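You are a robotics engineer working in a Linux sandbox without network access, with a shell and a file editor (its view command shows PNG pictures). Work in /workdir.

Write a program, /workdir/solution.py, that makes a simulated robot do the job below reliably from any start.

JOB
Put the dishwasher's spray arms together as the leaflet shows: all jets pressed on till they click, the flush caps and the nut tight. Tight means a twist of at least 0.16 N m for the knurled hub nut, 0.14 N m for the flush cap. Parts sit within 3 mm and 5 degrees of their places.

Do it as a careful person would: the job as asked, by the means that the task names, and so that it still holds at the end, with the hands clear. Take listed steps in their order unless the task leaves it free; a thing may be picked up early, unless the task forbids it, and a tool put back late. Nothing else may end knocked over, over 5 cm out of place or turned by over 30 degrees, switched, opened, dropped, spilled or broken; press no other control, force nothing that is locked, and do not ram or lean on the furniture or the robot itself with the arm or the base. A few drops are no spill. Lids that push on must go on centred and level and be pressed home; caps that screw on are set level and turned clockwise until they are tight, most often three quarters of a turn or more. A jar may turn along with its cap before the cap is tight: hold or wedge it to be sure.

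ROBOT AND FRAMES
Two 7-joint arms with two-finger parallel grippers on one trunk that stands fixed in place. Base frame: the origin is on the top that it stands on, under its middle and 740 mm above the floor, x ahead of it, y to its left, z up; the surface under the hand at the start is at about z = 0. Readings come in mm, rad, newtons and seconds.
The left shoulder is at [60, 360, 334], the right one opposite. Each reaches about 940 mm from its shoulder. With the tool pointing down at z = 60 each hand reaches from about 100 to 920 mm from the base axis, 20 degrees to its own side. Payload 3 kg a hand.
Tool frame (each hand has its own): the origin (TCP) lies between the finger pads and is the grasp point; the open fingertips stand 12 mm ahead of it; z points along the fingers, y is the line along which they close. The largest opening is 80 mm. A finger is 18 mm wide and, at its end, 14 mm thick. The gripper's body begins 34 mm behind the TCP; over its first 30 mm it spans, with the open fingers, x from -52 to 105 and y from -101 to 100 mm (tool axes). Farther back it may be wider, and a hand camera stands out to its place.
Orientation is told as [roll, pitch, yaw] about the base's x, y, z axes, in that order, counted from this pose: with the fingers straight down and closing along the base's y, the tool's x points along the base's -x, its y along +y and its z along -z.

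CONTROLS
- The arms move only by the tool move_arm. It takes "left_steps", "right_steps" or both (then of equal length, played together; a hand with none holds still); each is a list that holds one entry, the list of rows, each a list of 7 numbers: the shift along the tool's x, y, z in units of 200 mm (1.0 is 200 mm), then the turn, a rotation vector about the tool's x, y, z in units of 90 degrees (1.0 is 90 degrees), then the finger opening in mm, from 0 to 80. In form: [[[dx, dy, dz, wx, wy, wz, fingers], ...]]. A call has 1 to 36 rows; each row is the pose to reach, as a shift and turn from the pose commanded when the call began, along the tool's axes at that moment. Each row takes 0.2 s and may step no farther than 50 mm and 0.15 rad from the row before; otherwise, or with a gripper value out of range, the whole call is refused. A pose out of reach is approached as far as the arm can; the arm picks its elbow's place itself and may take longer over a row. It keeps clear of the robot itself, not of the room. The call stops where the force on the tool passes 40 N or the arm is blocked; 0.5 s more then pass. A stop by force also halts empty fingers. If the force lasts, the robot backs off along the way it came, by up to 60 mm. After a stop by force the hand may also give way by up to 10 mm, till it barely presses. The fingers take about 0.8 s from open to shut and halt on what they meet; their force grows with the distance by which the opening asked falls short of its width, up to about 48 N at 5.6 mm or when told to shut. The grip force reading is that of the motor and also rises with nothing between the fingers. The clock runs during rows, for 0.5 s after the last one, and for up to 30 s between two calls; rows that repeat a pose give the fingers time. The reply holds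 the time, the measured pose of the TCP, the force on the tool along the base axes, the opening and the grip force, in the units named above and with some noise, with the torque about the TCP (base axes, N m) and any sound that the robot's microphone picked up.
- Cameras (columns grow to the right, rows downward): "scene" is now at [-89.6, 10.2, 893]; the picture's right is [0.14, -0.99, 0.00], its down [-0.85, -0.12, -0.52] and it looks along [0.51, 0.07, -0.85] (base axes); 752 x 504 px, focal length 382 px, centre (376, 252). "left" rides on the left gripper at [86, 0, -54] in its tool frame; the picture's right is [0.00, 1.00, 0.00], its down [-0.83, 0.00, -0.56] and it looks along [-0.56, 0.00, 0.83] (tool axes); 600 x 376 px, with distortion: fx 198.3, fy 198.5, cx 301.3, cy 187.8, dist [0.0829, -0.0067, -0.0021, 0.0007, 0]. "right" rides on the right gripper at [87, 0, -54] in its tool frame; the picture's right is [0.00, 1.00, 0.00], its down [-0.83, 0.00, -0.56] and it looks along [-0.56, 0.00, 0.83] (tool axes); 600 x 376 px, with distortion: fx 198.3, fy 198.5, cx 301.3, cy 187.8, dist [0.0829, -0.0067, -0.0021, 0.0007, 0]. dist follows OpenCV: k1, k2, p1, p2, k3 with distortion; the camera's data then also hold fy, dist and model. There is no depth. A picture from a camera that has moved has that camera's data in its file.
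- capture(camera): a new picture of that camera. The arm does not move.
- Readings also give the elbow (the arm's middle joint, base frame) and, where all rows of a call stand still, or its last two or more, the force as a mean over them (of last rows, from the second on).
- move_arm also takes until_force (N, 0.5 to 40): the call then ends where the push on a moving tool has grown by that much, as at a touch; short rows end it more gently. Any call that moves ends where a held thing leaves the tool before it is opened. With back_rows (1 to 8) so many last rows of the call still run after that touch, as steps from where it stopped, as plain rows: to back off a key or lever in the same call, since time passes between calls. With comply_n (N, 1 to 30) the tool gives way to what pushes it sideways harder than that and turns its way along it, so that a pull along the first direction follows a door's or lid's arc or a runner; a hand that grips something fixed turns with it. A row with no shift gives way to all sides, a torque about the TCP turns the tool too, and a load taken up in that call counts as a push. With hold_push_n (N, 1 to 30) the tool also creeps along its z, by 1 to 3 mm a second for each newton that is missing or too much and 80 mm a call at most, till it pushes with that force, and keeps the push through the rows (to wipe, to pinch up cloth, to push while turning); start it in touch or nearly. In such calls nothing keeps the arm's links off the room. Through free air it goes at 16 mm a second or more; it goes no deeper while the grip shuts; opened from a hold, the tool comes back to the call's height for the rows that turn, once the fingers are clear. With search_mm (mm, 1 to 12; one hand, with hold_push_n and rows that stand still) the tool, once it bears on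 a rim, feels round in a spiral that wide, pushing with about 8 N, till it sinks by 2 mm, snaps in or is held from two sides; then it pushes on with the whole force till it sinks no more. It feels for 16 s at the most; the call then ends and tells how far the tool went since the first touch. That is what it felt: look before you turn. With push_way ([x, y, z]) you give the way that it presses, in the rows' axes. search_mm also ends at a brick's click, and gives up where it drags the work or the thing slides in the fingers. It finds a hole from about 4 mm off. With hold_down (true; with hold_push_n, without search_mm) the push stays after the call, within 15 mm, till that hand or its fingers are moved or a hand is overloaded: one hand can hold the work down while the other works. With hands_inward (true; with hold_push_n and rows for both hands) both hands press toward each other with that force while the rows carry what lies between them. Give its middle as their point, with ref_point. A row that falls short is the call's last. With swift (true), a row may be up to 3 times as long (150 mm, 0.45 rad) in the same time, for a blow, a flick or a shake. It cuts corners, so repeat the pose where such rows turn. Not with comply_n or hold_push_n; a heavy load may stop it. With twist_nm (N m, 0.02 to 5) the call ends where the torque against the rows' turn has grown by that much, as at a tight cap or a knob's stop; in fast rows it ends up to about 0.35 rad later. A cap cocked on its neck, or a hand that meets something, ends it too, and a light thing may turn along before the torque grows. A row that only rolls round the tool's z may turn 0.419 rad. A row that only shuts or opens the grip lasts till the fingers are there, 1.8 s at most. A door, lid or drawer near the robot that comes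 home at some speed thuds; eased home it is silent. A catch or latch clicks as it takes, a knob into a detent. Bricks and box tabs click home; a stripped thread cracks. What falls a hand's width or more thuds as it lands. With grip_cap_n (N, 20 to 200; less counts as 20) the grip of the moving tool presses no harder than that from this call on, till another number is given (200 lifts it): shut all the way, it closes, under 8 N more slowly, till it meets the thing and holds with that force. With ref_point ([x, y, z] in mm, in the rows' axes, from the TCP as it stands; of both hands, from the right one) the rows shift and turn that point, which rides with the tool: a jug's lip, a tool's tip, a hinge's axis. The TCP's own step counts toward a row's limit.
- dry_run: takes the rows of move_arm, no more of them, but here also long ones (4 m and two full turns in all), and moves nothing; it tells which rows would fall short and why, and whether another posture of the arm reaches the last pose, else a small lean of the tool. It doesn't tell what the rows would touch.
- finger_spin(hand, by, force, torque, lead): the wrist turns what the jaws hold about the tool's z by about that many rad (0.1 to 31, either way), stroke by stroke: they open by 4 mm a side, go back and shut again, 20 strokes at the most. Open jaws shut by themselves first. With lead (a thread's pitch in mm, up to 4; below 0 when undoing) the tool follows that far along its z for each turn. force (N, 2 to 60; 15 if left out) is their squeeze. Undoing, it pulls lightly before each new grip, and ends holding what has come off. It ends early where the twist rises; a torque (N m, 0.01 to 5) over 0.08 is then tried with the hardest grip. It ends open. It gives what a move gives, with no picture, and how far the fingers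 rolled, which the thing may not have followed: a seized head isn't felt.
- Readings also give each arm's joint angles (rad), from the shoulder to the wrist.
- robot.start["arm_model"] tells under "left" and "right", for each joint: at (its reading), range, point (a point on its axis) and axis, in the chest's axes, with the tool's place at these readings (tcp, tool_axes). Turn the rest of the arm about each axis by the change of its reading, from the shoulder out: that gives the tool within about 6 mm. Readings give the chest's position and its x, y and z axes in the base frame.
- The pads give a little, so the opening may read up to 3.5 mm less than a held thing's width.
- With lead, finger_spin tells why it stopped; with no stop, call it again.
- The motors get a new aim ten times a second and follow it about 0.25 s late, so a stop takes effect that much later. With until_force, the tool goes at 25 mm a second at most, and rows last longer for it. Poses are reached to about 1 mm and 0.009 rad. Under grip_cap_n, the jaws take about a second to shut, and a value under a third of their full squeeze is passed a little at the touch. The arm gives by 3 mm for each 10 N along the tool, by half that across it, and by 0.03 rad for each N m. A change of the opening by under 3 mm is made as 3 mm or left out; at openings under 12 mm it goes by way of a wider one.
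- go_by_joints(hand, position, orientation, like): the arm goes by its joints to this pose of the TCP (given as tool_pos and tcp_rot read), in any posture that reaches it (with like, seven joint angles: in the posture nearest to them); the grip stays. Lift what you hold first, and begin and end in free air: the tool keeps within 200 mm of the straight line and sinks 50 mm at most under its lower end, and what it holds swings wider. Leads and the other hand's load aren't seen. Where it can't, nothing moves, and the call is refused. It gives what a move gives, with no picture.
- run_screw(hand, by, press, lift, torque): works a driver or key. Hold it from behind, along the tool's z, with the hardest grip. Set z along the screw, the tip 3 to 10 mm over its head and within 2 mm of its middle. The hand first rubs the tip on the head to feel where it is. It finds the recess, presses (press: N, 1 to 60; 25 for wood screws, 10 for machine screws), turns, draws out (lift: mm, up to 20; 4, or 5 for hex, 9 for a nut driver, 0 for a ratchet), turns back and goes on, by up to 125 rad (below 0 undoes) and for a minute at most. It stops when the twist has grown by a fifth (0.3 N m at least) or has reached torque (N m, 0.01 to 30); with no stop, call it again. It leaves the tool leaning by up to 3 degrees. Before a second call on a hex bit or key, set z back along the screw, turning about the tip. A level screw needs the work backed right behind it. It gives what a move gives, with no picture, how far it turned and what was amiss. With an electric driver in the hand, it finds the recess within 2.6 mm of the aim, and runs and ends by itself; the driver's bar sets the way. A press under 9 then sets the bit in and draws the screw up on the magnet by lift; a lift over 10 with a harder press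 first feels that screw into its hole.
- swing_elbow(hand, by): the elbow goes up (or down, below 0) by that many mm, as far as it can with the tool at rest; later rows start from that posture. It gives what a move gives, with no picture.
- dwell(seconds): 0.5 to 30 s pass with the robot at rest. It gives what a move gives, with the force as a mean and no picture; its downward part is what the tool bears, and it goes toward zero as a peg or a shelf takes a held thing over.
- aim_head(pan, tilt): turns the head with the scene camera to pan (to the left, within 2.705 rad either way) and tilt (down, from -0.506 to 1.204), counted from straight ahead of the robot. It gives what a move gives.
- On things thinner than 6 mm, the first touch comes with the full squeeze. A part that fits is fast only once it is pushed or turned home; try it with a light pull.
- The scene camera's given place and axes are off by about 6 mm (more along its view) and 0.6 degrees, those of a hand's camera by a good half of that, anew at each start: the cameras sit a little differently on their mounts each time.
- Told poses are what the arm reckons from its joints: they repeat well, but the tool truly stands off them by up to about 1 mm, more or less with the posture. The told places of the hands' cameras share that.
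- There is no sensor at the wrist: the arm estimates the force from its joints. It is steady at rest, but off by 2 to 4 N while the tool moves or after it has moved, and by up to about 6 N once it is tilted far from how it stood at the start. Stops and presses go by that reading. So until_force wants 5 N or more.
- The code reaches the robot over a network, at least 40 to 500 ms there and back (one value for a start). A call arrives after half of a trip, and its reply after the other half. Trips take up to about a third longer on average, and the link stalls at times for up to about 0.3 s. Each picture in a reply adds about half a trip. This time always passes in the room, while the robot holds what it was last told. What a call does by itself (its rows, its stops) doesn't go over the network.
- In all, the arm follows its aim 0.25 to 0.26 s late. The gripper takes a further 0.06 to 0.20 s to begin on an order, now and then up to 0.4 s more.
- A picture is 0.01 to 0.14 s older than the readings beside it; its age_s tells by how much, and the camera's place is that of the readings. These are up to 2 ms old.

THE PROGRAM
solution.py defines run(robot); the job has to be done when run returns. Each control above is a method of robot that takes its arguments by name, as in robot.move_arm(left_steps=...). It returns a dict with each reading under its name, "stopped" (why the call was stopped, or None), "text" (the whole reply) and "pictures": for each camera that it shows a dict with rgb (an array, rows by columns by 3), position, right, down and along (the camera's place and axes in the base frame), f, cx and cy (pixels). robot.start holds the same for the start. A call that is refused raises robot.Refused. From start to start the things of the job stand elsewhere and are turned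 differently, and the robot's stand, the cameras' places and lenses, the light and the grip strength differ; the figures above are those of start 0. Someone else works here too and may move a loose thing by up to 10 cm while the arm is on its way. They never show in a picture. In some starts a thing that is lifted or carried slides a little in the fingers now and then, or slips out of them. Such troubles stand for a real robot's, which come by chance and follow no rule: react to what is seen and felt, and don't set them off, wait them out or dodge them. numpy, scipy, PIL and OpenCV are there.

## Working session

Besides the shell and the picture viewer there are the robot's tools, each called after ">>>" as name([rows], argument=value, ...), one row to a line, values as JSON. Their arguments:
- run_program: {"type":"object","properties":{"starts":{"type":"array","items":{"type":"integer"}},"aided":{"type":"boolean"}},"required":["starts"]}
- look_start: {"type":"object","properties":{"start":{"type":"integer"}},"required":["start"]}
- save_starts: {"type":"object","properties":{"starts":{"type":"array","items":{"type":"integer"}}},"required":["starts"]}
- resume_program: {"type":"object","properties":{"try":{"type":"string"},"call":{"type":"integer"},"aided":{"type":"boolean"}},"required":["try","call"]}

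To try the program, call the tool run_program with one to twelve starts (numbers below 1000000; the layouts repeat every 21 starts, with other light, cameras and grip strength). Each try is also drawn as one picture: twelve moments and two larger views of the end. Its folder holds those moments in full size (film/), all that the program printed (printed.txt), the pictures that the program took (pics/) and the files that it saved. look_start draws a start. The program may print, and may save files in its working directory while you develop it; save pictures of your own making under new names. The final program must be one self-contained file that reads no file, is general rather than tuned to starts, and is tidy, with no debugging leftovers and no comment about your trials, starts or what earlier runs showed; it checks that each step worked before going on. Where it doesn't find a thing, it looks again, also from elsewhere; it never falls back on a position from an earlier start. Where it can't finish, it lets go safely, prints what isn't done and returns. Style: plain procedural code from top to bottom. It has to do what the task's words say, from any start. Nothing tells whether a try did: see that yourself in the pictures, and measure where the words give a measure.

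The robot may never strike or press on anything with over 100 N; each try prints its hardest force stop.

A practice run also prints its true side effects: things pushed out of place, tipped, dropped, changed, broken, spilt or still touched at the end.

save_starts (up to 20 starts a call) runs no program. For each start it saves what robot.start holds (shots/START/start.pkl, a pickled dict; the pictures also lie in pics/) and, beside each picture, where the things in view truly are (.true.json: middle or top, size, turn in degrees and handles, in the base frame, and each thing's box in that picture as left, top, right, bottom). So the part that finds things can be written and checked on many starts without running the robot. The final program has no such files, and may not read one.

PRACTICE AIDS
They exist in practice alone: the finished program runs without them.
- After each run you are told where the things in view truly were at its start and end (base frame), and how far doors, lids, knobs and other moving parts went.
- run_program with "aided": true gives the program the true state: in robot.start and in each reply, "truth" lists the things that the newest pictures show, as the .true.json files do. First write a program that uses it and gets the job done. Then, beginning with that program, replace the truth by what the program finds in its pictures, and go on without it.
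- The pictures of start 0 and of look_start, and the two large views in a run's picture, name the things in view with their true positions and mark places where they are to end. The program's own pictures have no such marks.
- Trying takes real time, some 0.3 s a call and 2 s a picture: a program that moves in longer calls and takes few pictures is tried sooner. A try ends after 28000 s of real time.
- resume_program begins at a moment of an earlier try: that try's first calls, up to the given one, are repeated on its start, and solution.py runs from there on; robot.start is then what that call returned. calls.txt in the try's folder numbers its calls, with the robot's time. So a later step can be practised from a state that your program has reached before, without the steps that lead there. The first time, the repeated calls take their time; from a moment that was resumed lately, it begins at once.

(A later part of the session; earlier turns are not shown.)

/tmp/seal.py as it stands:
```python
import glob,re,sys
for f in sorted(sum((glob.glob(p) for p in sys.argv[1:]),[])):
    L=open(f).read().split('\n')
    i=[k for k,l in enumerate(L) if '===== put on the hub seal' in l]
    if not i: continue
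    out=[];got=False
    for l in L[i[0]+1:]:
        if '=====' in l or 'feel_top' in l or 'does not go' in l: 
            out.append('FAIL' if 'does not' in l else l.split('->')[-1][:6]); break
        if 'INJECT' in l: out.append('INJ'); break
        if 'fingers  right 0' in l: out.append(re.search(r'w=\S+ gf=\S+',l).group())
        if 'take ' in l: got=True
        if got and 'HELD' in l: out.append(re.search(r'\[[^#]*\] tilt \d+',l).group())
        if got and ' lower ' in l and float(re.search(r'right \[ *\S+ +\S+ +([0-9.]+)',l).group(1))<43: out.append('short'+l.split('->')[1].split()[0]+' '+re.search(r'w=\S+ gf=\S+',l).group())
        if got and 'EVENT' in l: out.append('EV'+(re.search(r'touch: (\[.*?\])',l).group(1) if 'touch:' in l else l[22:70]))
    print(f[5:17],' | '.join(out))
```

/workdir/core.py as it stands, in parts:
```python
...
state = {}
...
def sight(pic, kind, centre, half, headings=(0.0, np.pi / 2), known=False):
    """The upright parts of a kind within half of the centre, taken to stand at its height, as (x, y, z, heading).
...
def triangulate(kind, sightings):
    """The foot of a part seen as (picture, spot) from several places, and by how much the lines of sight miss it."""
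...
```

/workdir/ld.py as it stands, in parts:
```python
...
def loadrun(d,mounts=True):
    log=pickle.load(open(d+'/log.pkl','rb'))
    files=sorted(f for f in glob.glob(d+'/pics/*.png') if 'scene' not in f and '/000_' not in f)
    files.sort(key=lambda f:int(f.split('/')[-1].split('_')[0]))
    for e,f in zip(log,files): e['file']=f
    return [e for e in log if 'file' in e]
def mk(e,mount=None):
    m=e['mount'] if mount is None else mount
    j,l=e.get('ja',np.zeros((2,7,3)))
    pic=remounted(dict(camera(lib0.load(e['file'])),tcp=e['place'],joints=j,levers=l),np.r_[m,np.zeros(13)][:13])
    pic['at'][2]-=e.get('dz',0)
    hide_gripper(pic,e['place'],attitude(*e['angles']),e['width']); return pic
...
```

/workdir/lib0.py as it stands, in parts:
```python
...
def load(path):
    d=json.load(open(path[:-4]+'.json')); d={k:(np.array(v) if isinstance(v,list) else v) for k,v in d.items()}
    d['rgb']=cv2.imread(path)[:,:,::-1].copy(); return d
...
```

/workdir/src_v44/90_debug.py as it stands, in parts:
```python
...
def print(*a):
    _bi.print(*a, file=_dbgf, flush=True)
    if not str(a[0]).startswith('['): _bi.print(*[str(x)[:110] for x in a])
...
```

>>> run_program(starts=[117,118,121,129,133,134,135,136,137,124,125,130], aided=true)

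```text
start 117: the program ran to its end; ended at 88 s after 65 calls; force stops 0; side effects: none; picture: runs/045_start117/film.png
truly, at the start (base frame, mm): wash arm middle [492.0, 120.0, 34.0], turned -91.0 degrees; hub seal middle [361.0, -264.0, 14.0], turned -87.0 degrees; rinse arm middle [469.0, -182.0, 15.0], turned -87.0 degrees; bearing washer middle [415.0, -261.0, 14.0], turned -87.0 degrees; knurled hub nut middle [473.0, -259.0, 11.0], turned -87.0 degrees; blue wash jet middle [325.0, 510.0, 13.0], turned -90.0 degrees; blue wash jet middle [394.0, 459.0, 13.0], turned 30.0 degrees; blue wash jet middle [382.0, 510.0, 13.0], turned -90.0 degrees; blue wash jet middle [576.0, 271.0, 9.0], turned -134.0 degrees; blue wash jet middle [440.0, 510.0, 13.0], turned -90.0 degrees; blue wash jet middle [440.0, 440.0, 13.0], turned -90.0 degrees; flush cap middle [533.0, -256.0, 11.0], turned -87.0 degrees; flush cap middle [591.0, -253.0, 11.0], turned -87.0 degrees; red rinse jet middle [497.0, 510.0, 13.0], turned -90.0 degrees; white rinse jet middle [335.0, 366.0, 9.0], turned 175.0 degrees; white rinse jet middle [555.0, 510.0, 13.0], turned -90.0 degrees
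truly, at the end (base frame, mm): wash arm middle [492.0, 120.0, 34.0], turned -91.0 degrees; hub seal middle [492.0, 120.0, 30.0], turned -87.0 degrees; rinse arm middle [469.0, -182.0, 15.0], turned -87.0 degrees; bearing washer middle [415.0, -261.0, 14.0], turned -87.0 degrees; knurled hub nut middle [473.0, -259.0, 11.0], turned -87.0 degrees; blue wash jet middle [325.0, 510.0, 13.0], turned -90.0 degrees; blue wash jet middle [394.0, 459.0, 13.0], turned 30.0 degrees; blue wash jet middle [382.0, 510.0, 13.0], turned -90.0 degrees; blue wash jet middle [576.0, 271.0, 9.0], turned -134.0 degrees; blue wash jet middle [440.0, 510.0, 13.0], turned -90.0 degrees; blue wash jet middle [440.0, 440.0, 13.0], turned -90.0 degrees; flush cap middle [533.0, -256.0, 11.0], turned -87.0 degrees; flush cap middle [591.0, -253.0, 11.0], turned -87.0 degrees; red rinse jet middle [497.0, 510.0, 13.0], turned -90.0 degrees; white rinse jet middle [335.0, 366.0, 9.0], turned 175.0 degrees; white rinse jet middle [555.0, 510.0, 13.0], turned -90.0 degrees
The spray arms are assembled.

start 118: the program ran to its end; ended at 119 s after 69 calls; force stops 0; side effects: none; picture: runs/045_start118/film.png
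truly, at the start (base frame, mm): wash arm middle [425.0, 9.0, 34.0], turned -95.0 degrees; hub seal middle [377.0, -372.0, 14.0], turned -89.0 degrees; rinse arm middle [487.0, -293.0, 15.0], turned -89.0 degrees; bearing washer middle [431.0, -371.0, 14.0], turned -89.0 degrees; knurled hub nut middle [489.0, -370.0, 11.0], turned -89.0 degrees; blue wash jet middle [339.0, 413.0, 13.0], turned -88.0 degrees; blue wash jet middle [407.0, 348.0, 13.0], turned 157.0 degrees; blue wash jet middle [396.0, 415.0, 13.0], turned -88.0 degrees; blue wash jet middle [455.0, 281.0, 9.0], turned 146.0 degrees; blue wash jet middle [453.0, 418.0, 13.0], turned -88.0 degrees; blue wash jet middle [597.0, 252.0, 9.0], turned -11.0 degrees; flush cap middle [549.0, -368.0, 11.0], turned -89.0 degrees; flush cap middle [607.0, -367.0, 11.0], turned -89.0 degrees; red rinse jet middle [511.0, 420.0, 13.0], turned -88.0 degrees; white rinse jet middle [558.0, 225.0, 9.0], turned 116.0 degrees; white rinse jet middle [568.0, 423.0, 13.0], turned -88.0 degrees
truly, at the end (base frame, mm): wash arm middle [422.0, 6.0, 34.0], turned -94.0 degrees; hub seal middle [421.0, 6.0, 30.0], turned -87.0 degrees; rinse arm middle [487.0, -293.0, 15.0], turned -89.0 degrees; bearing washer middle [431.0, -371.0, 14.0], turned -89.0 degrees; knurled hub nut middle [489.0, -370.0, 11.0], turned -89.0 degrees; blue wash jet middle [339.0, 413.0, 13.0], turned -88.0 degrees; blue wash jet middle [407.0, 348.0, 13.0], turned 157.0 degrees; blue wash jet middle [396.0, 415.0, 13.0], turned -88.0 degrees; blue wash jet middle [455.0, 281.0, 9.0], turned 146.0 degrees; blue wash jet middle [453.0, 418.0, 13.0], turned -88.0 degrees; blue wash jet middle [597.0, 252.0, 9.0], turned -11.0 degrees; flush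 cap middle [549.0, -368.0, 11.0], turned -89.0 degrees; flush cap middle [607.0, -367.0, 11.0], turned -89.0 degrees; red rinse jet middle [511.0, 420.0, 13.0], turned -88.0 degrees; white rinse jet middle [558.0, 225.0, 9.0], turned 116.0 degrees; white rinse jet middle [568.0, 423.0, 13.0], turned -88.0 degrees
The spray arms are assembled.

start 121: the program ran to its end; ended at 90 s after 65 calls; force stops 0; side effects: none; picture: runs/045_start121/film.png
truly, at the start (base frame, mm): wash arm middle [457.0, 16.0, 34.0], turned -90.0 degrees; hub seal middle [360.0, -371.0, 14.0], turned -90.0 degrees; rinse arm middle [472.0, -294.0, 15.0], turned -90.0 degrees; bearing washer middle [414.0, -371.0, 14.0], turned -90.0 degrees; knurled hub nut middle [472.0, -371.0, 11.0], turned -90.0 degrees; blue wash jet middle [352.0, 430.0, 13.0], turned -83.0 degrees; blue wash jet middle [531.0, 151.0, 9.0], turned -10.0 degrees; blue wash jet middle [409.0, 437.0, 13.0], turned -83.0 degrees; blue wash jet middle [386.0, 353.0, 13.0], turned -83.0 degrees; blue wash jet middle [466.0, 445.0, 13.0], turned -83.0 degrees; blue wash jet middle [432.0, 280.0, 9.0], turned -70.0 degrees; flush cap middle [532.0, -372.0, 11.0], turned -90.0 degrees; flush cap middle [590.0, -372.0, 11.0], turned -90.0 degrees; red rinse jet middle [523.0, 452.0, 13.0], turned -83.0 degrees; white rinse jet middle [593.0, 220.0, 9.0], turned 15.0 degrees; white rinse jet middle [580.0, 459.0, 13.0], turned -83.0 degrees
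truly, at the end (base frame, mm): wash arm middle [457.0, 16.0, 34.0], turned -90.0 degrees; hub seal middle [456.0, 16.0, 30.0], turned -90.0 degrees; rinse arm middle [472.0, -294.0, 15.0], turned -90.0 degrees; bearing washer middle [414.0, -371.0, 14.0], turned -90.0 degrees; knurled hub nut middle [472.0, -371.0, 11.0], turned -90.0 degrees; blue wash jet middle [352.0, 430.0, 13.0], turned -83.0 degrees; blue wash jet middle [531.0, 151.0, 9.0], turned -10.0 degrees; blue wash jet middle [409.0, 437.0, 13.0], turned -83.0 degrees; blue wash jet middle [386.0, 353.0, 13.0], turned -83.0 degrees; blue wash jet middle [466.0, 445.0, 13.0], turned -83.0 degrees; blue wash jet middle [432.0, 280.0, 9.0], turned -70.0 degrees; flush cap middle [532.0, -372.0, 11.0], turned -90.0 degrees; flush cap middle [590.0, -372.0, 11.0], turned -90.0 degrees; red rinse jet middle [523.0, 452.0, 13.0], turned -83.0 degrees; white rinse jet middle [593.0, 220.0, 9.0], turned 15.0 degrees; white rinse jet middle [580.0, 459.0, 13.0], turned -83.0 degrees
The spray arms are assembled.

start 129: the program ran to its end; ended at 86 s after 55 calls; force stops 0; side effects: none; picture: runs/045_start129/film.png
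truly, at the start (base frame, mm): wash arm middle [485.0, 133.0, 34.0], turned -92.0 degrees; hub seal middle [352.0, -257.0, 14.0], turned -93.0 degrees; rinse arm middle [468.0, -187.0, 15.0], turned -93.0 degrees; bearing washer middle [406.0, -260.0, 14.0], turned -93.0 degrees; knurled hub nut middle [464.0, -263.0, 11.0], turned -93.0 degrees; blue wash jet middle [333.0, 501.0, 13.0], turned -86.0 degrees; blue wash jet middle [562.0, 286.0, 9.0], turned -88.0 degrees; blue wash jet middle [391.0, 504.0, 13.0], turned -86.0 degrees; blue wash jet middle [539.0, 407.0, 13.0], turned -59.0 degrees; blue wash jet middle [448.0, 508.0, 13.0], turned -86.0 degrees; blue wash jet middle [343.0, 434.0, 13.0], turned -108.0 degrees; flush cap middle [524.0, -267.0, 11.0], turned -93.0 degrees; flush cap middle [582.0, -270.0, 11.0], turned -93.0 degrees; red rinse jet middle [505.0, 511.0, 13.0], turned -86.0 degrees; white rinse jet middle [581.0, 338.0, 9.0], turned -94.0 degrees; white rinse jet middle [563.0, 515.0, 13.0], turned -86.0 degrees
truly, at the end (base frame, mm): wash arm middle [485.0, 132.0, 34.0], turned -92.0 degrees; hub seal middle [484.0, 131.0, 30.0], turned -94.0 degrees; rinse arm middle [468.0, -187.0, 15.0], turned -93.0 degrees; bearing washer middle [406.0, -260.0, 14.0], turned -93.0 degrees; knurled hub nut middle [464.0, -263.0, 11.0], turned -93.0 degrees; blue wash jet middle [333.0, 501.0, 13.0], turned -86.0 degrees; blue wash jet middle [562.0, 286.0, 9.0], turned -88.0 degrees; blue wash jet middle [391.0, 504.0, 13.0], turned -86.0 degrees; blue wash jet middle [539.0, 407.0, 13.0], turned -59.0 degrees; blue wash jet middle [448.0, 508.0, 13.0], turned -86.0 degrees; blue wash jet middle [343.0, 434.0, 13.0], turned -108.0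 degrees; flush cap middle [524.0, -267.0, 11.0], turned -93.0 degrees; flush cap middle [582.0, -270.0, 11.0], turned -93.0 degrees; red rinse jet middle [505.0, 511.0, 13.0], turned -86.0 degrees; white rinse jet middle [581.0, 338.0, 9.0], turned -94.0 degrees; white rinse jet middle [563.0, 515.0, 13.0], turned -86.0 degrees
The spray arms are assembled.

start 133: the program ran to its end; ended at 94 s after 58 calls; force stops 0; side effects: none; picture: runs/045_start133/film.png
truly, at the start (base frame, mm): wash arm middle [476.0, 122.0, 34.0], turned 89.0 degrees; hub seal middle [328.0, -260.0, 14.0], turned -90.0 degrees; rinse arm middle [440.0, -183.0, 15.0], turned -90.0 degrees; bearing washer middle [382.0, -260.0, 14.0], turned -90.0 degrees; knurled hub nut middle [440.0, -260.0, 11.0], turned -90.0 degrees; blue wash jet middle [325.0, 510.0, 13.0], turned -90.0 degrees; blue wash jet middle [324.0, 365.0, 9.0], turned 174.0 degrees; blue wash jet middle [383.0, 510.0, 13.0], turned -90.0 degrees; blue wash jet middle [397.0, 449.0, 13.0], turned -83.0 degrees; blue wash jet middle [440.0, 510.0, 13.0], turned -90.0 degrees; blue wash jet middle [564.0, 288.0, 9.0], turned 78.0 degrees; flush cap middle [500.0, -260.0, 11.0], turned -90.0 degrees; flush cap middle [558.0, -260.0, 11.0], turned -90.0 degrees; red rinse jet middle [498.0, 510.0, 13.0], turned -90.0 degrees; white rinse jet middle [529.0, 451.0, 13.0], turned -31.0 degrees; white rinse jet middle [555.0, 510.0, 13.0], turned -90.0 degrees
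truly, at the end (base frame, mm): wash arm middle [476.0, 122.0, 34.0], turned 89.0 degrees; hub seal middle [475.0, 122.0, 30.0], turned -91.0 degrees; rinse arm middle [440.0, -183.0, 15.0], turned -90.0 degrees; bearing washer middle [382.0, -260.0, 14.0], turned -90.0 degrees; knurled hub nut middle [440.0, -260.0, 11.0], turned -90.0 degrees; blue wash jet middle [325.0, 510.0, 13.0], turned -90.0 degrees; blue wash jet middle [324.0, 365.0, 9.0], turned 174.0 degrees; blue wash jet middle [383.0, 510.0, 13.0], turned -90.0 degrees; blue wash jet middle [397.0, 449.0, 13.0], turned -83.0 degrees; blue wash jet middle [440.0, 510.0, 13.0], turned -90.0 degrees; blue wash jet middle [564.0, 288.0, 9.0], turned 78.0 degrees; flush cap middle [500.0, -260.0, 11.0], turned -90.0 degrees; flush cap middle [558.0, -260.0, 11.0], turned -90.0 degrees; red rinse jet middle [498.0, 510.0, 13.0], turned -90.0 degrees; white rinse jet middle [529.0, 451.0, 13.0], turned -31.0 degrees; white rinse jet middle [555.0, 510.0, 13.0], turned -90.0 degrees
The spray arms are assembled.

start 134: the program ran to its end; ended at 91 s after 60 calls; force stops 0; side effects: none; picture: runs/045_start134/film.png
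truly, at the start (base frame, mm): wash arm middle [441.0, -38.0, 34.0], turned -93.0 degrees; hub seal middle [338.0, -418.0, 14.0], turned -88.0 degrees; rinse arm middle [447.0, -337.0, 15.0], turned -88.0 degrees; bearing washer middle [392.0, -416.0, 14.0], turned -88.0 degrees; knurled hub nut middle [450.0, -414.0, 11.0], turned -88.0 degrees; blue wash jet middle [316.0, 380.0, 13.0], turned -85.0 degrees; blue wash jet middle [525.0, 183.0, 9.0], turned 20.0 degrees; blue wash jet middle [373.0, 385.0, 13.0], turned -85.0 degrees; blue wash jet middle [380.0, 292.0, 13.0], turned 132.0 degrees; blue wash jet middle [430.0, 390.0, 13.0], turned -85.0 degrees; blue wash jet middle [540.0, 226.0, 9.0], turned 9.0 degrees; flush cap middle [510.0, -412.0, 11.0], turned -88.0 degrees; flush cap middle [568.0, -410.0, 11.0], turned -88.0 degrees; red rinse jet middle [488.0, 395.0, 13.0], turned -85.0 degrees; white rinse jet middle [531.0, 303.0, 13.0], turned 160.0 degrees; white rinse jet middle [545.0, 399.0, 13.0], turned -85.0 degrees
truly, at the end (base frame, mm): wash arm middle [441.0, -40.0, 34.0], turned -93.0 degrees; hub seal middle [441.0, -40.0, 30.0], turned -74.0 degrees; rinse arm middle [447.0, -337.0, 15.0], turned -88.0 degrees; bearing washer middle [392.0, -416.0, 14.0], turned -88.0 degrees; knurled hub nut middle [450.0, -414.0, 11.0], turned -88.0 degrees; blue wash jet middle [316.0, 380.0, 13.0], turned -85.0 degrees; blue wash jet middle [525.0, 183.0, 9.0], turned 20.0 degrees; blue wash jet middle [373.0, 385.0, 13.0], turned -85.0 degrees; blue wash jet middle [380.0, 292.0, 13.0], turned 132.0 degrees; blue wash jet middle [430.0, 390.0, 13.0], turned -85.0 degrees; blue wash jet middle [540.0, 226.0, 9.0], turned 9.0 degrees;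 flush cap middle [510.0, -412.0, 11.0], turned -88.0 degrees; flush cap middle [568.0, -410.0, 11.0], turned -88.0 degrees; red rinse jet middle [488.0, 395.0, 13.0], turned -85.0 degrees; white rinse jet middle [531.0, 303.0, 13.0], turned 160.0 degrees; white rinse jet middle [545.0, 399.0, 13.0], turned -85.0 degrees
The spray arms are assembled.

start 135: the program ran to its end; ended at 96 s after 63 calls; force stops 0; side effects: none; picture: runs/045_start135/film.png
truly, at the start (base frame, mm): wash arm middle [454.0, 109.0, 34.0], turned -87.0 degrees; hub seal middle [344.0, -264.0, 14.0], turned -88.0 degrees; rinse arm middle [454.0, -184.0, 15.0], turned -88.0 degrees; bearing washer middle [398.0, -263.0, 14.0], turned -88.0 degrees; knurled hub nut middle [456.0, -261.0, 11.0], turned -88.0 degrees; blue wash jet middle [325.0, 510.0, 13.0], turned -90.0 degrees; blue wash jet middle [336.0, 419.0, 13.0], turned -5.0 degrees; blue wash jet middle [382.0, 510.0, 13.0], turned -90.0 degrees; blue wash jet middle [537.0, 454.0, 13.0], turned -31.0 degrees; blue wash jet middle [440.0, 510.0, 13.0], turned -90.0 degrees; blue wash jet middle [418.0, 439.0, 13.0], turned 73.0 degrees; flush cap middle [516.0, -259.0, 11.0], turned -88.0 degrees; flush cap middle [574.0, -258.0, 11.0], turned -88.0 degrees; red rinse jet middle [497.0, 510.0, 13.0], turned -90.0 degrees; white rinse jet middle [395.0, 403.0, 13.0], turned 15.0 degrees; white rinse jet middle [555.0, 510.0, 13.0], turned -90.0 degrees
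truly, at the end (base frame, mm): wash arm middle [454.0, 109.0, 34.0], turned -87.0 degrees; hub seal middle [454.0, 108.0, 30.0], turned -88.0 degrees; rinse arm middle [454.0, -184.0, 15.0], turned -88.0 degrees; bearing washer middle [398.0, -263.0, 14.0], turned -88.0 degrees; knurled hub nut middle [456.0, -261.0, 11.0], turned -88.0 degrees; blue wash jet middle [325.0, 510.0, 13.0], turned -90.0 degrees; blue wash jet middle [336.0, 419.0, 13.0], turned -5.0 degrees; blue wash jet middle [382.0, 510.0, 13.0], turned -90.0 degrees; blue wash jet middle [537.0, 454.0, 13.0], turned -31.0 degrees; blue wash jet middle [440.0, 510.0, 13.0], turned -90.0 degrees; blue wash jet middle [418.0, 439.0, 13.0], turned 73.0 degrees; flush cap middle [516.0, -259.0, 11.0], turned -88.0 degrees; flush cap middle [574.0, -258.0, 11.0], turned -88.0 degrees; red rinse jet middle [497.0, 510.0, 13.0], turned -90.0 degrees; white rinse jet middle [395.0, 403.0, 13.0], turned 15.0 degrees; white rinse jet middle [555.0, 510.0, 13.0], turned -90.0 degrees
The spray arms are assembled.

start 136: the program ran to its end; ended at 901 s after 517 calls; force stops 0; side effects: none; picture: runs/045_start136/film.png
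truly, at the start (base frame, mm): wash arm middle [452.0, 120.0, 34.0], turned -85.0 degrees; hub seal middle [363.0, -264.0, 14.0], turned -92.0 degrees; rinse arm middle [477.0, -190.0, 15.0], turned -92.0 degrees; bearing washer middle [416.0, -265.0, 14.0], turned -92.0 degrees; knurled hub nut middle [474.0, -267.0, 11.0], turned -92.0 degrees; blue wash jet middle [325.0, 510.0, 13.0], turned -90.0 degrees; blue wash jet middle [324.0, 367.0, 9.0], turned 30.0 degrees; blue wash jet middle [383.0, 510.0, 13.0], turned -90.0 degrees; blue wash jet middle [369.0, 452.0, 13.0], turned 142.0 degrees; blue wash jet middle [440.0, 510.0, 13.0], turned -90.0 degrees; blue wash jet middle [517.0, 408.0, 13.0], turned 179.0 degrees; flush cap middle [534.0, -269.0, 11.0], turned -92.0 degrees; flush cap middle [592.0, -271.0, 11.0], turned -92.0 degrees; red rinse jet middle [498.0, 510.0, 13.0], turned -90.0 degrees; white rinse jet middle [403.0, 404.0, 13.0], turned -153.0 degrees; white rinse jet middle [555.0, 510.0, 13.0], turned -90.0 degrees
truly, at the end (base frame, mm): wash arm middle [452.0, 120.0, 34.0], turned -85.0 degrees; hub seal middle [453.0, 120.0, 30.0], turned -92.0 degrees; rinse arm middle [477.0, -190.0, 15.0], turned -92.0 degrees; bearing washer middle [417.0, -265.0, 14.0], turned -92.0 degrees; knurled hub nut middle [474.0, -267.0, 11.0], turned -92.0 degrees; blue wash jet middle [325.0, 510.0, 13.0], turned -90.0 degrees; blue wash jet middle [324.0, 367.0, 9.0], turned 30.0 degrees; blue wash jet middle [383.0, 510.0, 13.0], turned -90.0 degrees; blue wash jet middle [369.0, 452.0, 13.0], turned 142.0 degrees; blue wash jet middle [440.0, 510.0, 13.0], turned -90.0 degrees; blue wash jet middle [517.0, 408.0, 13.0], turned 179.0 degrees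; flush cap middle [413.0, -1.0, 7.0], turned -91.0 degrees; flush cap middle [592.0, -271.0, 11.0], turned -92.0 degrees; red rinse jet middle [498.0, 510.0, 13.0], turned -90.0 degrees; white rinse jet middle [403.0, 404.0, 13.0], turned -153.0 degrees; white rinse jet middle [555.0, 510.0, 13.0], turned -90.0 degrees
put on the hub seal: the hub seal is no longer where it was seen
put on the hub seal: the hub seal does not go on
put on the hub seal: the hub seal does not go on
put on the hub seal: the hub seal does not go on
The spray arms are assembled.

start 137: the program ran to its end; ended at 87 s after 65 calls; force stops 1, the hardest at 40 N; side effects: none; picture: runs/045_start137/film.png
truly, at the start (base frame, mm): wash arm middle [471.0, 68.0, 34.0], turned -92.0 degrees; hub seal middle [336.0, -308.0, 14.0], turned -89.0 degrees; rinse arm middle [446.0, -229.0, 15.0], turned -89.0 degrees; bearing washer middle [390.0, -307.0, 14.0], turned -89.0 degrees; knurled hub nut middle [448.0, -306.0, 11.0], turned -89.0 degrees; blue wash jet middle [325.0, 460.0, 13.0], turned -90.0 degrees; blue wash jet middle [437.0, 382.0, 13.0], turned 104.0 degrees; blue wash jet middle [383.0, 460.0, 13.0], turned -90.0 degrees; blue wash jet middle [370.0, 317.0, 9.0], turned 82.0 degrees; blue wash jet middle [440.0, 460.0, 13.0], turned -90.0 degrees; blue wash jet middle [533.0, 409.0, 13.0], turned -171.0 degrees; flush cap middle [508.0, -305.0, 11.0], turned -89.0 degrees; flush cap middle [566.0, -304.0, 11.0], turned -89.0 degrees; red rinse jet middle [498.0, 460.0, 13.0], turned -90.0 degrees; white rinse jet middle [554.0, 297.0, 9.0], turned -125.0 degrees; white rinse jet middle [555.0, 460.0, 13.0], turned -90.0 degrees
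truly, at the end (base frame, mm): wash arm middle [471.0, 70.0, 34.0], turned -92.0 degrees; hub seal middle [470.0, 70.0, 30.0], turned -89.0 degrees; rinse arm middle [446.0, -229.0, 15.0], turned -89.0 degrees; bearing washer middle [390.0, -307.0, 14.0], turned -89.0 degrees; knurled hub nut middle [448.0, -306.0, 11.0], turned -89.0 degrees; blue wash jet middle [325.0, 460.0, 13.0], turned -90.0 degrees; blue wash jet middle [437.0, 382.0, 13.0], turned 104.0 degrees; blue wash jet middle [383.0, 460.0, 13.0], turned -90.0 degrees; blue wash jet middle [370.0, 317.0, 9.0], turned 82.0 degrees; blue wash jet middle [440.0, 460.0, 13.0], turned -90.0 degrees; blue wash jet middle [533.0, 409.0, 13.0], turned -171.0 degrees; flush cap middle [508.0, -305.0, 11.0], turned -89.0 degrees; flush cap middle [566.0, -304.0, 11.0], turned -89.0 degrees; red rinse jet middle [498.0, 460.0, 13.0], turned -90.0 degrees; white rinse jet middle [554.0, 297.0, 9.0], turned -125.0 degrees; white rinse jet middle [555.0, 460.0, 13.0], turned -90.0 degrees
The spray arms are assembled.

start 124: the program ran to its end; ended at 84 s after 63 calls; force stops 0; side effects: none; picture: runs/045_start124/film.png
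truly, at the start (base frame, mm): wash arm middle [425.0, -75.0, 34.0], turned -95.0 degrees; hub seal middle [359.0, -468.0, 14.0], turned -90.0 degrees; rinse arm middle [471.0, -391.0, 15.0], turned -90.0 degrees; bearing washer middle [413.0, -468.0, 14.0], turned -90.0 degrees; knurled hub nut middle [471.0, -468.0, 11.0], turned -90.0 degrees; blue wash jet middle [319.0, 359.0, 13.0], turned -93.0 degrees; blue wash jet middle [459.0, 255.0, 13.0], turned -105.0 degrees; blue wash jet middle [376.0, 355.0, 13.0], turned -93.0 degrees; blue wash jet middle [536.0, 255.0, 13.0], turned 96.0 degrees; blue wash jet middle [433.0, 352.0, 13.0], turned -93.0 degrees; blue wash jet middle [536.0, 123.0, 9.0], turned -89.0 degrees; flush cap middle [531.0, -468.0, 11.0], turned -90.0 degrees; flush cap middle [589.0, -468.0, 11.0], turned -90.0 degrees; red rinse jet middle [491.0, 349.0, 13.0], turned -93.0 degrees; white rinse jet middle [568.0, 75.0, 9.0], turned -143.0 degrees; white rinse jet middle [548.0, 345.0, 13.0], turned -93.0 degrees
truly, at the end (base frame, mm): wash arm middle [425.0, -75.0, 34.0], turned -95.0 degrees; hub seal middle [424.0, -76.0, 30.0], turned -90.0 degrees; rinse arm middle [471.0, -391.0, 15.0], turned -90.0 degrees; bearing washer middle [413.0, -468.0, 14.0], turned -90.0 degrees; knurled hub nut middle [471.0, -468.0, 11.0], turned -90.0 degrees; blue wash jet middle [319.0, 359.0, 13.0], turned -93.0 degrees; blue wash jet middle [459.0, 255.0, 13.0], turned -105.0 degrees; blue wash jet middle [376.0, 355.0, 13.0], turned -93.0 degrees; blue wash jet middle [536.0, 255.0, 13.0], turned 96.0 degrees; blue wash jet middle [433.0, 352.0, 13.0], turned -93.0 degrees; blue wash jet middle [536.0, 123.0, 9.0], turned -89.0 degrees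; flush cap middle [531.0, -468.0, 11.0], turned -90.0 degrees; flush cap middle [589.0, -468.0, 11.0], turned -90.0 degrees; red rinse jet middle [491.0, 349.0, 13.0], turned -93.0 degrees; white rinse jet middle [568.0, 75.0, 9.0], turned -143.0 degrees; white rinse jet middle [548.0, 345.0, 13.0], turned -93.0 degrees
The spray arms are assembled.

start 125: the program ran to its end; ended at 98 s after 74 calls; force stops 0; side effects: none; picture: runs/045_start125/film.png
truly, at the start (base frame, mm): wash arm middle [469.0, 126.0, 34.0], turned -86.0 degrees; hub seal middle [363.0, -264.0, 14.0], turned -91.0 degrees; rinse arm middle [477.0, -189.0, 15.0], turned -91.0 degrees; bearing washer middle [417.0, -265.0, 14.0], turned -91.0 degrees; knurled hub nut middle [475.0, -266.0, 11.0], turned -91.0 degrees; blue wash jet middle [325.0, 528.0, 13.0], turned -90.0 degrees; blue wash jet middle [493.0, 455.0, 13.0], turned -151.0 degrees; blue wash jet middle [382.0, 528.0, 13.0], turned -90.0 degrees; blue wash jet middle [575.0, 446.0, 13.0], turned 132.0 degrees; blue wash jet middle [440.0, 528.0, 13.0], turned -90.0 degrees; blue wash jet middle [340.0, 374.0, 9.0], turned 150.0 degrees; flush cap middle [535.0, -267.0, 11.0], turned -91.0 degrees; flush cap middle [593.0, -268.0, 11.0], turned -91.0 degrees; red rinse jet middle [497.0, 527.0, 13.0], turned -90.0 degrees; white rinse jet middle [581.0, 287.0, 9.0], turned 37.0 degrees; white rinse jet middle [555.0, 527.0, 13.0], turned -90.0 degrees
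truly, at the end (base frame, mm): wash arm middle [469.0, 126.0, 34.0], turned -86.0 degrees; hub seal middle [468.0, 126.0, 30.0], turned -92.0 degrees; rinse arm middle [477.0, -189.0, 15.0], turned -91.0 degrees; bearing washer middle [417.0, -265.0, 14.0], turned -91.0 degrees; knurled hub nut middle [475.0, -266.0, 11.0], turned -91.0 degrees; blue wash jet middle [325.0, 528.0, 13.0], turned -90.0 degrees; blue wash jet middle [493.0, 455.0, 13.0], turned -151.0 degrees; blue wash jet middle [382.0, 528.0, 13.0], turned -90.0 degrees; blue wash jet middle [575.0, 446.0, 13.0], turned 132.0 degrees; blue wash jet middle [440.0, 528.0, 13.0], turned -90.0 degrees; blue wash jet middle [340.0, 374.0, 9.0], turned 150.0 degrees; flush cap middle [535.0, -267.0, 11.0], turned -91.0 degrees; flush cap middle [593.0, -268.0, 11.0], turned -91.0 degrees; red rinse jet middle [497.0, 527.0, 13.0], turned -90.0 degrees; white rinse jet middle [581.0, 287.0, 9.0], turned 37.0 degrees; white rinse jet middle [555.0, 527.0, 13.0], turned -90.0 degrees
The spray arms are assembled.

start 130: the program ran to its end; ended at 107 s after 58 calls; force stops 0; side effects: none; picture: runs/045_start130/film.png
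truly, at the start (base frame, mm): wash arm middle [420.0, 18.0, 34.0], turned -95.0 degrees; hub seal middle [328.0, -360.0, 14.0], turned -90.0 degrees; rinse arm middle [440.0, -283.0, 15.0], turned -90.0 degrees; bearing washer middle [382.0, -360.0, 14.0], turned -90.0 degrees; knurled hub nut middle [440.0, -360.0, 11.0], turned -90.0 degrees; blue wash jet middle [325.0, 410.0, 13.0], turned -90.0 degrees; blue wash jet middle [565.0, 217.0, 9.0], turned 13.0 degrees; blue wash jet middle [383.0, 410.0, 13.0], turned -90.0 degrees; blue wash jet middle [440.0, 317.0, 13.0], turned -81.0 degrees; blue wash jet middle [440.0, 410.0, 13.0], turned -90.0 degrees; blue wash jet middle [516.0, 241.0, 9.0], turned -167.0 degrees; flush cap middle [500.0, -360.0, 11.0], turned -90.0 degrees; flush cap middle [558.0, -360.0, 11.0], turned -90.0 degrees; red rinse jet middle [498.0, 410.0, 13.0], turned -90.0 degrees; white rinse jet middle [490.0, 313.0, 13.0], turned 22.0 degrees; white rinse jet middle [555.0, 410.0, 13.0], turned -90.0 degrees
truly, at the end (base frame, mm): wash arm middle [421.0, 17.0, 34.0], turned -95.0 degrees; hub seal middle [420.0, 17.0, 30.0], turned -90.0 degrees; rinse arm middle [440.0, -283.0, 15.0], turned -90.0 degrees; bearing washer middle [382.0, -360.0, 14.0], turned -90.0 degrees; knurled hub nut middle [440.0, -360.0, 11.0], turned -90.0 degrees; blue wash jet middle [325.0, 410.0, 13.0], turned -90.0 degrees; blue wash jet middle [565.0, 217.0, 9.0], turned 13.0 degrees; blue wash jet middle [383.0, 410.0, 13.0], turned -90.0 degrees; blue wash jet middle [440.0, 317.0, 13.0], turned -81.0 degrees; blue wash jet middle [440.0, 410.0, 13.0], turned -90.0 degrees; blue wash jet middle [516.0, 241.0, 9.0], turned -167.0 degrees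; flush cap middle [500.0, -360.0, 11.0], turned -90.0 degrees; flush cap middle [558.0, -360.0, 11.0], turned -90.0 degrees; red rinse jet middle [498.0, 410.0, 13.0], turned -90.0 degrees; white rinse jet middle [490.0, 313.0, 13.0], turned 22.0 degrees; white rinse jet middle [555.0, 410.0, 13.0], turned -90.0 degrees
The spray arms are assembled.
```

```bash
cd /workdir; python3 /tmp/seal.py 'runs/045*/dbg.txt' | cut -c1-260; grep -h "aim off" runs/045*/dbg.txt; awk '/===== put on the hub seal/{f=1} f{print; n++} n>25{exit}' runs/045_start136/dbg.txt | cut -c1-260
```

```text
045_start117 w=27.0 gf=17.5 | [ 1.2  0.  -0.3] tilt 0 | [ 0.8  0.  -0. ] tilt 0 | short0.40 w=33.8 gf=22.9 | short3.80 w=21.7 gf=0.0 |  -0.20
045_start118 w=27.6 gf=16.4 | [-0.8  0.3 -0.1] tilt 1 | [-1.3  0.  -0.2] tilt 0 | short19.50 w=34.0 gf=21.4 | EV[-4.3, -2.4, -19.8] | short-0.30 w=34.0 gf=21.4 | short3.80 w=20.8 gf=0.2 |  -0.20
045_start121 w=27.1 gf=17.4 | [ 0.4  0.  -0.3] tilt 1 | [-0.4 -1.2 -0.2] tilt 0 | short0.20 w=34.0 gf=20.6 | short3.90 w=23.3 gf=0.0 |  -0.10
045_start124 w=29.4 gf=17.7 | [ 0.7 -0.1  0.4] tilt 0 | [ 0.6 -0.4 -0.2] tilt 1 | short-0.40 w=34.0 gf=21.6 | short4.10 w=22.0 gf=0.0 |  0.10 
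045_start125 w=28.4 gf=14.3 | [0.4 0.  0.2] tilt 0 | [ 0.5 -1.4 -0.4] tilt 1 | short17.80 w=34.0 gf=21.5 | short4.00 w=22.1 gf=0.1 |  0.00 
045_start129 w=29.1 gf=17.1 | [-0.5 -0.1 -0.2] tilt 0 | [-0.  -1.6 -0.4] tilt 0 | short1.30 w=33.8 gf=21.1 | short4.10 w=21.9 gf=0.0 |  0.10 
045_start130 w=28.1 gf=15.7 | [0.7 0.3 0. ] tilt 1 | [ 0.8  0.6 -0.2] tilt 0 | short0.40 w=34.0 gf=21.1 | short4.10 w=23.2 gf=0.0 |  0.10 
045_start133 w=28.5 gf=15.8 | [ 0.7 -0.6  0.2] tilt 0 | [ 0.8 -0.8 -0.6] tilt 0 | short0.10 w=33.8 gf=21.5 | short3.90 w=21.7 gf=0.1 |  -0.10
045_start134 w=28.1 gf=17.0 | [ 0.  -0.1 -0.2] tilt 0 | [ 0.1  0.4 -0.5] tilt 0 | short19.90 w=33.1 gf=21.7 | EV[-0.5, -1.0, -20.0] | short-0.40 w=33.1 gf=21.8 | short3.70 w=22.1 gf=0.0 |  -0.30
045_start135 w=26.8 gf=16.8 | [-1.6  0.6 -0.3] tilt 0 | [-1.6  0.3 -0. ] tilt 0 | short0.40 w=34.1 gf=21.3 | short4.10 w=22.1 gf=0.0 |  0.10 
045_start136 w=29.6 gf=18.0 | [ -90.2 -383.3  -84.2] tilt 0 | [ -91.7 -382.6  -54.8] tilt 0 | short37.72 w=29.6 gf=17.6 | EV[0.0, 3.1, 0.0] | short37.62 w=29.6 gf=17.8 | FAIL
045_start137 w=28.0 gf=19.2 | [ 1.  -0.6  0.2] tilt 1 | [ 0.2 -1.1  0.4] tilt 1 | short20.00 w=34.0 gf=20.7 | EV[-1.6, 0.3, -18.7] | EVstopped': 'stopped in row 1 (right hand): the fo | short0.10 w=34.0 gf=20.9 | short4.10 w=22.0 gf=0.0 |  0.10 
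[ aim off by [0.27 0.67 0.  ]
[ aim off by [ 0.73 -0.81  0.  ]
[ aim off by [-1.08  0.11  0.  ]
[ aim off by [-0.93 -0.72  0.  ]
[ aim off by [-1.6 -0.8  0. ]
[ aim off by [-0.3 -1.3  0. ]
[ aim off by [ 0.94 -0.55  0.  ]
[ aim off by [-0.55 -0.48  0.  ]
[ aim off by [ 0.17 -0.86  0.  ]
[ aim off by [ 0.03 -0.71  0.  ]
[ aim off by [ 1.32 -0.11  0.  ]
[ aim off by [1.14 0.87 0.  ]
[   37.6 #28] ===== put on the hub seal (cpu 4)
[   65.5 #50] closer hub seal [ 535.31 -270.94    9.15] tri [ 535.73 -270.87    9.85] 0.8
[   69.5 #51] lower  right [ 535.31 -270.94   33.55] [0. 0. 0.] -> -0.25 p=[ 534.6 -271.3   33.3] F=[1.8, 1.4, 2.1] Tz=0.01 w=42.9 gf=0.2
put on the hub seal: the hub seal is no longer where it was seen
[   87.0 #66] closer hub seal [ 533.38 -269.35   12.  ] tri [ 534.05 -269.64   11.87] 0.99
[   93.2 #69] lower  right [ 533.38 -269.35   34.58] [0. 0. 0.] -> -0.58 p=[ 533.6 -269.3   34. ] F=[3.3, -0.1, 2.3] Tz=0.15 w=42.9 gf=0.0
[   94.8 #70] lower  right [ 533.38 -269.35   24.22] [0. 0. 0.] -> 0.58 p=[ 533.  -269.5   24.8] F=[1.6, 2.6, 0.4] Tz=0.23 w=42.9 gf=0.1
[   96.5 #71] fingers  right 0 -> None p=[ 533.1 -269.4   25.1] F=[0.9, 2.1, 0.4] Tz=0.07 w=29.6 gf=18.0
[   96.5 #71] grasp  right hub seal [ 533.38 -269.35   11.82] [ 533.38 -269.35   24.22] [0. 0. 0.] 5.00 0.35 -> True 
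[   96.5 #71] grip_anyhow  right hub seal [ 533.38 -269.35   14.  ] [0. 0. 1.] -> None 
[   96.5 #71] take  right hub seal -> right 
[  103.0 #75] HELD hub seal true-assumed [ -90.2 -383.3  -84.2] tilt 0
[  103.0 #75] locate_arm  right 0 -> ({..},{..}) arm=[453.4 119.6] 95.5
[  103.0 #75] check_load {..} right -> None 
[ aim off by [ 1.32 -0.11  0.  ]
[  107.7 #77] lower  right [454.42 119.85  65.78] [0. 0. 0.] -> 14.32 p=[454.1 120.1  80.1] F=[1.4, 1.3, 0.8] Tz=0.12 w=29.6 gf=17.8
[  109.0 #79] HELD hub seal true-assumed [ -91.7 -382.6  -54.8] tilt 0
[  110.8 #80] lower  right [454.42 119.85  42.28] [0. 0. 0.] -> 37.72 p=[454.6 119.2  80. ] F=[0.7, 2.4, 0.9] Tz=0.0 w=29.6 gf=17.6
[  128.1 #81] EVENT {'text': ['the right tool went since the first touch: [0.0, 3.1, 0.0]']} [454.8, 122.7, 79.9] [-1.9, 0.0, 9.6] 29.6
[  129.6 #82] lower  right [454.8  122.7   42.28] [0. 0. 0.] -> 37.62 p=[455.6 122.1  79.9] F=[1.2, 1.1, 1.4] Tz=0.14 w=29.6 gf=17.8
put on the hub seal: the hub seal does not go on
[  141.2 #86] lower  right [340.55 -64.17  23.28] [0. 0. 0.] -> 0.12 p=[340.8 -64.5  23.4] F=[1.3, 1.2, 2.4] Tz=0.07 w=29.6 gf=17.4
[  144.1 #88] lower  right [340.55 -64.17  11.78] [0. 0. 0.] -> 9.22 p=[340.9 -64.1  21. ] F=[1.2, 0.2, 0.8] Tz=0.06 w=29.6 gf=17.9
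[  145.2 #89] fingers  right 37.60 -> None p=[340.9 -64.1  20.9] F=[1.5, 0.2, -0.3] Tz=0.01 w=37.6 gf=0.1
[  246.7 #165] fit [343.1 -65.4   5.4] [147. 172.] score 0.22
[  246.7 #165] fit [331.8 -66.7  31. ] [-0. 84.] score 0.1
```

```bash
cd /workdir && cat ld.py; python3 - <<'E'
import pickle
L=pickle.load(open('runs/045_start136/log.pkl','rb'))
for l in L[:22]: print(l['call'],l['hand'],l['place'].round(),l['angles'].round(2),l['tag'])
L=pickle.load(open('runs/044_start136/log.pkl','rb'))
for l in L:
    if 'seal' in l['tag']: print(l['call'],l['hand'],l['place'].round(),l['angles'].round(2),l['tag'])
E
```

```text
import pickle,glob,lib0,time,sys,json
def loadrun(d,mounts=True):
    log=pickle.load(open(d+'/log.pkl','rb'))
    files=sorted(f for f in glob.glob(d+'/pics/*.png') if 'scene' not in f and '/000_' not in f)
    files.sort(key=lambda f:int(f.split('/')[-1].split('_')[0]))
    for e,f in zip(log,files): e['file']=f
    return [e for e in log if 'file' in e]
def mk(e,mount=None):
    m=e['mount'] if mount is None else mount
    j,l=e.get('ja',np.zeros((2,7,3)))
    pic=remounted(dict(camera(lib0.load(e['file'])),tcp=e['place'],joints=j,levers=l),np.r_[m,np.zeros(13)][:13])
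    pic['at'][2]-=e.get('dz',0)
    hide_gripper(pic,e['place'],attitude(*e['angles']),e['width']); return pic
np.set_printoptions(suppress=True,precision=2,linewidth=200)
4 right [469.  22. 110.] [0. 0. 0.] calibrate the right camera
7 right [464.  11. 110.] [0. 0. 0.] calibrate the right camera
10 right [454.  10. 114.] [0. 0. 0.] calibrate the right camera
13 right [461.  18. 114.] [-1.3  0.   0. ] calibrate the right camera
16 right [454.  46. 106.] [ 0.   -0.01 -0.43] calibrate the right camera
19 right [499.  10. 107.] [0.   0.52 0.  ] calibrate the right camera
22 right [454. -27. 107.] [0.   0.01 0.43] calibrate the right camera
25 right [461.   0. 114.] [ 1.3  -0.01 -0.  ] calibrate the right camera
28 right [425.  10. 106.] [ 0.   -0.35  0.  ] calibrate the right camera
32 right [ 400. -208.  131.] [ 0.  0. -0.] put on the hub seal
35 right [ 400. -149.  130.] [ 0.   -0.    0.01] put on the hub seal
38 right [ 400. -208.  131.] [ 0.  0. -0.] put on the hub seal
41 right [ 400. -148.  130.] [-0. -0.  0.] put on the hub seal
44 right [ 530. -208.  130.] [-0.  0. -0.] put on the hub seal
47 right [ 530. -148.  130.] [-0.  0.  0.] put on the hub seal
50 right [ 535. -269.   95.] [ 0. -0.  0.] put on the hub seal
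55 right [ 536. -271.   33.] [0. 0. 0.] put on the hub seal
60 right [ 530. -270.  130.] [0. 0. 0.] put on the hub seal
63 right [ 530. -209.  130.] [0. 0. 0.] put on the hub seal
66 right [ 535. -268.   94.] [0. 0. 0.] put on the hub seal
75 right [453. 119. 110.] [ 0. -0.  0.] put on the hub seal
79 right [454. 119.  80.] [ 0.  0. -0.] put on the hub seal
770 right [ 400. -208.  130.] [-0. -0.  0.] put on the hub seal
773 right [ 400. -148.  130.] [ 0. -0. -0.] put on the hub seal
776 right [ 363. -264.   95.] [ 0. -0. -0.] put on the hub seal
783 right [ 364. -264.   36.] [-0.01  0.    0.01] put on the hub seal
789 right [452. 122. 110.] [-0. -0.  0.] put on the hub seal
792 right [452. 122.  65.] [-0. -0.  0.] put on the hub seal
797 right [453. 122. 110.] [-0.   -0.   -0.01] put on the hub seal
```

```bash
cd /workdir && cat > /tmp/s1.py <<'E'
exec(open('core.py').read()); exec(open('ld.py').read())
L=loadrun('runs/045_start136')
E={e['call']:e for e in L}
state.update(arm=E[32]['arm'],on=set())
for a,b in ((32,35),(38,41),(44,47)):
    p1,p2=mk(E[a]),mk(E[b]); x,y=E[a]['place'][:2]
    spots=sight(p1,'hub seal',np.array([x+30,y,4.0]),(140,130))
    print(a,spots)
    for spot in spots:
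        ag=sight(p2,'hub seal',spot[:3],10,spot[3:])
        print('  again',ag,[triangulate('hub seal',[(p1,spot),(p2,g)]) for g in ag])
        if not ag:
            for half in (10,20): 
                print('   known',half,sight(p2,'hub seal',spot[:3],half,spot[3:],known=True))
print(E[32]['file'],E[35]['file'])
print([t for t in E[32]['truth'] if 'seal' in t['name']])
E
python3 /tmp/s1.py
```

```text
32 [array([ 365.99, -267.06,    4.  ,    0.  ]), array([ 468.77, -106.99,    4.  ,    0.  ])]
  again [] []
   known 10 []
   known 20 []
  again [] []
   known 10 []
   known 20 []
38 [array([ 365.74, -266.91,    4.  ,    0.  ])]
  again [] []
   known 10 []
   known 20 []
44 [array([ 594.38, -271.97,    4.  ,    0.  ]), array([ 539.46, -272.34,    4.  ,    0.  ])]
  again [array([ 601.36, -277.6 ,    4.  ,    0.  ])] [(array([ 581.95, -265.32,   21.87]), np.float64(1.8608150862634716))]
  again [array([ 540.31, -275.59,    4.  ,    0.  ])] [(array([ 534.59, -268.97,   13.48]), np.float64(0.2599119907594627))]
runs/045_start136/pics/039_right.png runs/045_start136/pics/043_right.png
[{'name': 'hub seal', 'centre': [363.0, -264.0, 14.0], 'size': [35.0, 35.0, 4.0], 'yaw': -92.0, 'tilt': 0, 'foot_top_z': [12.0, 16.0]}]
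```

```bash
cd /workdir && python3 - <<'E'
import cv2,numpy as np
a=cv2.imread('runs/045_start136/pics/039_right.png'); b=cv2.imread('runs/045_start136/pics/043_right.png')
cv2.imwrite('v/a.png',cv2.resize(np.hstack([a,b]),None,fx=1.4,fy=1.4))
E
```

```text
(no output)
```

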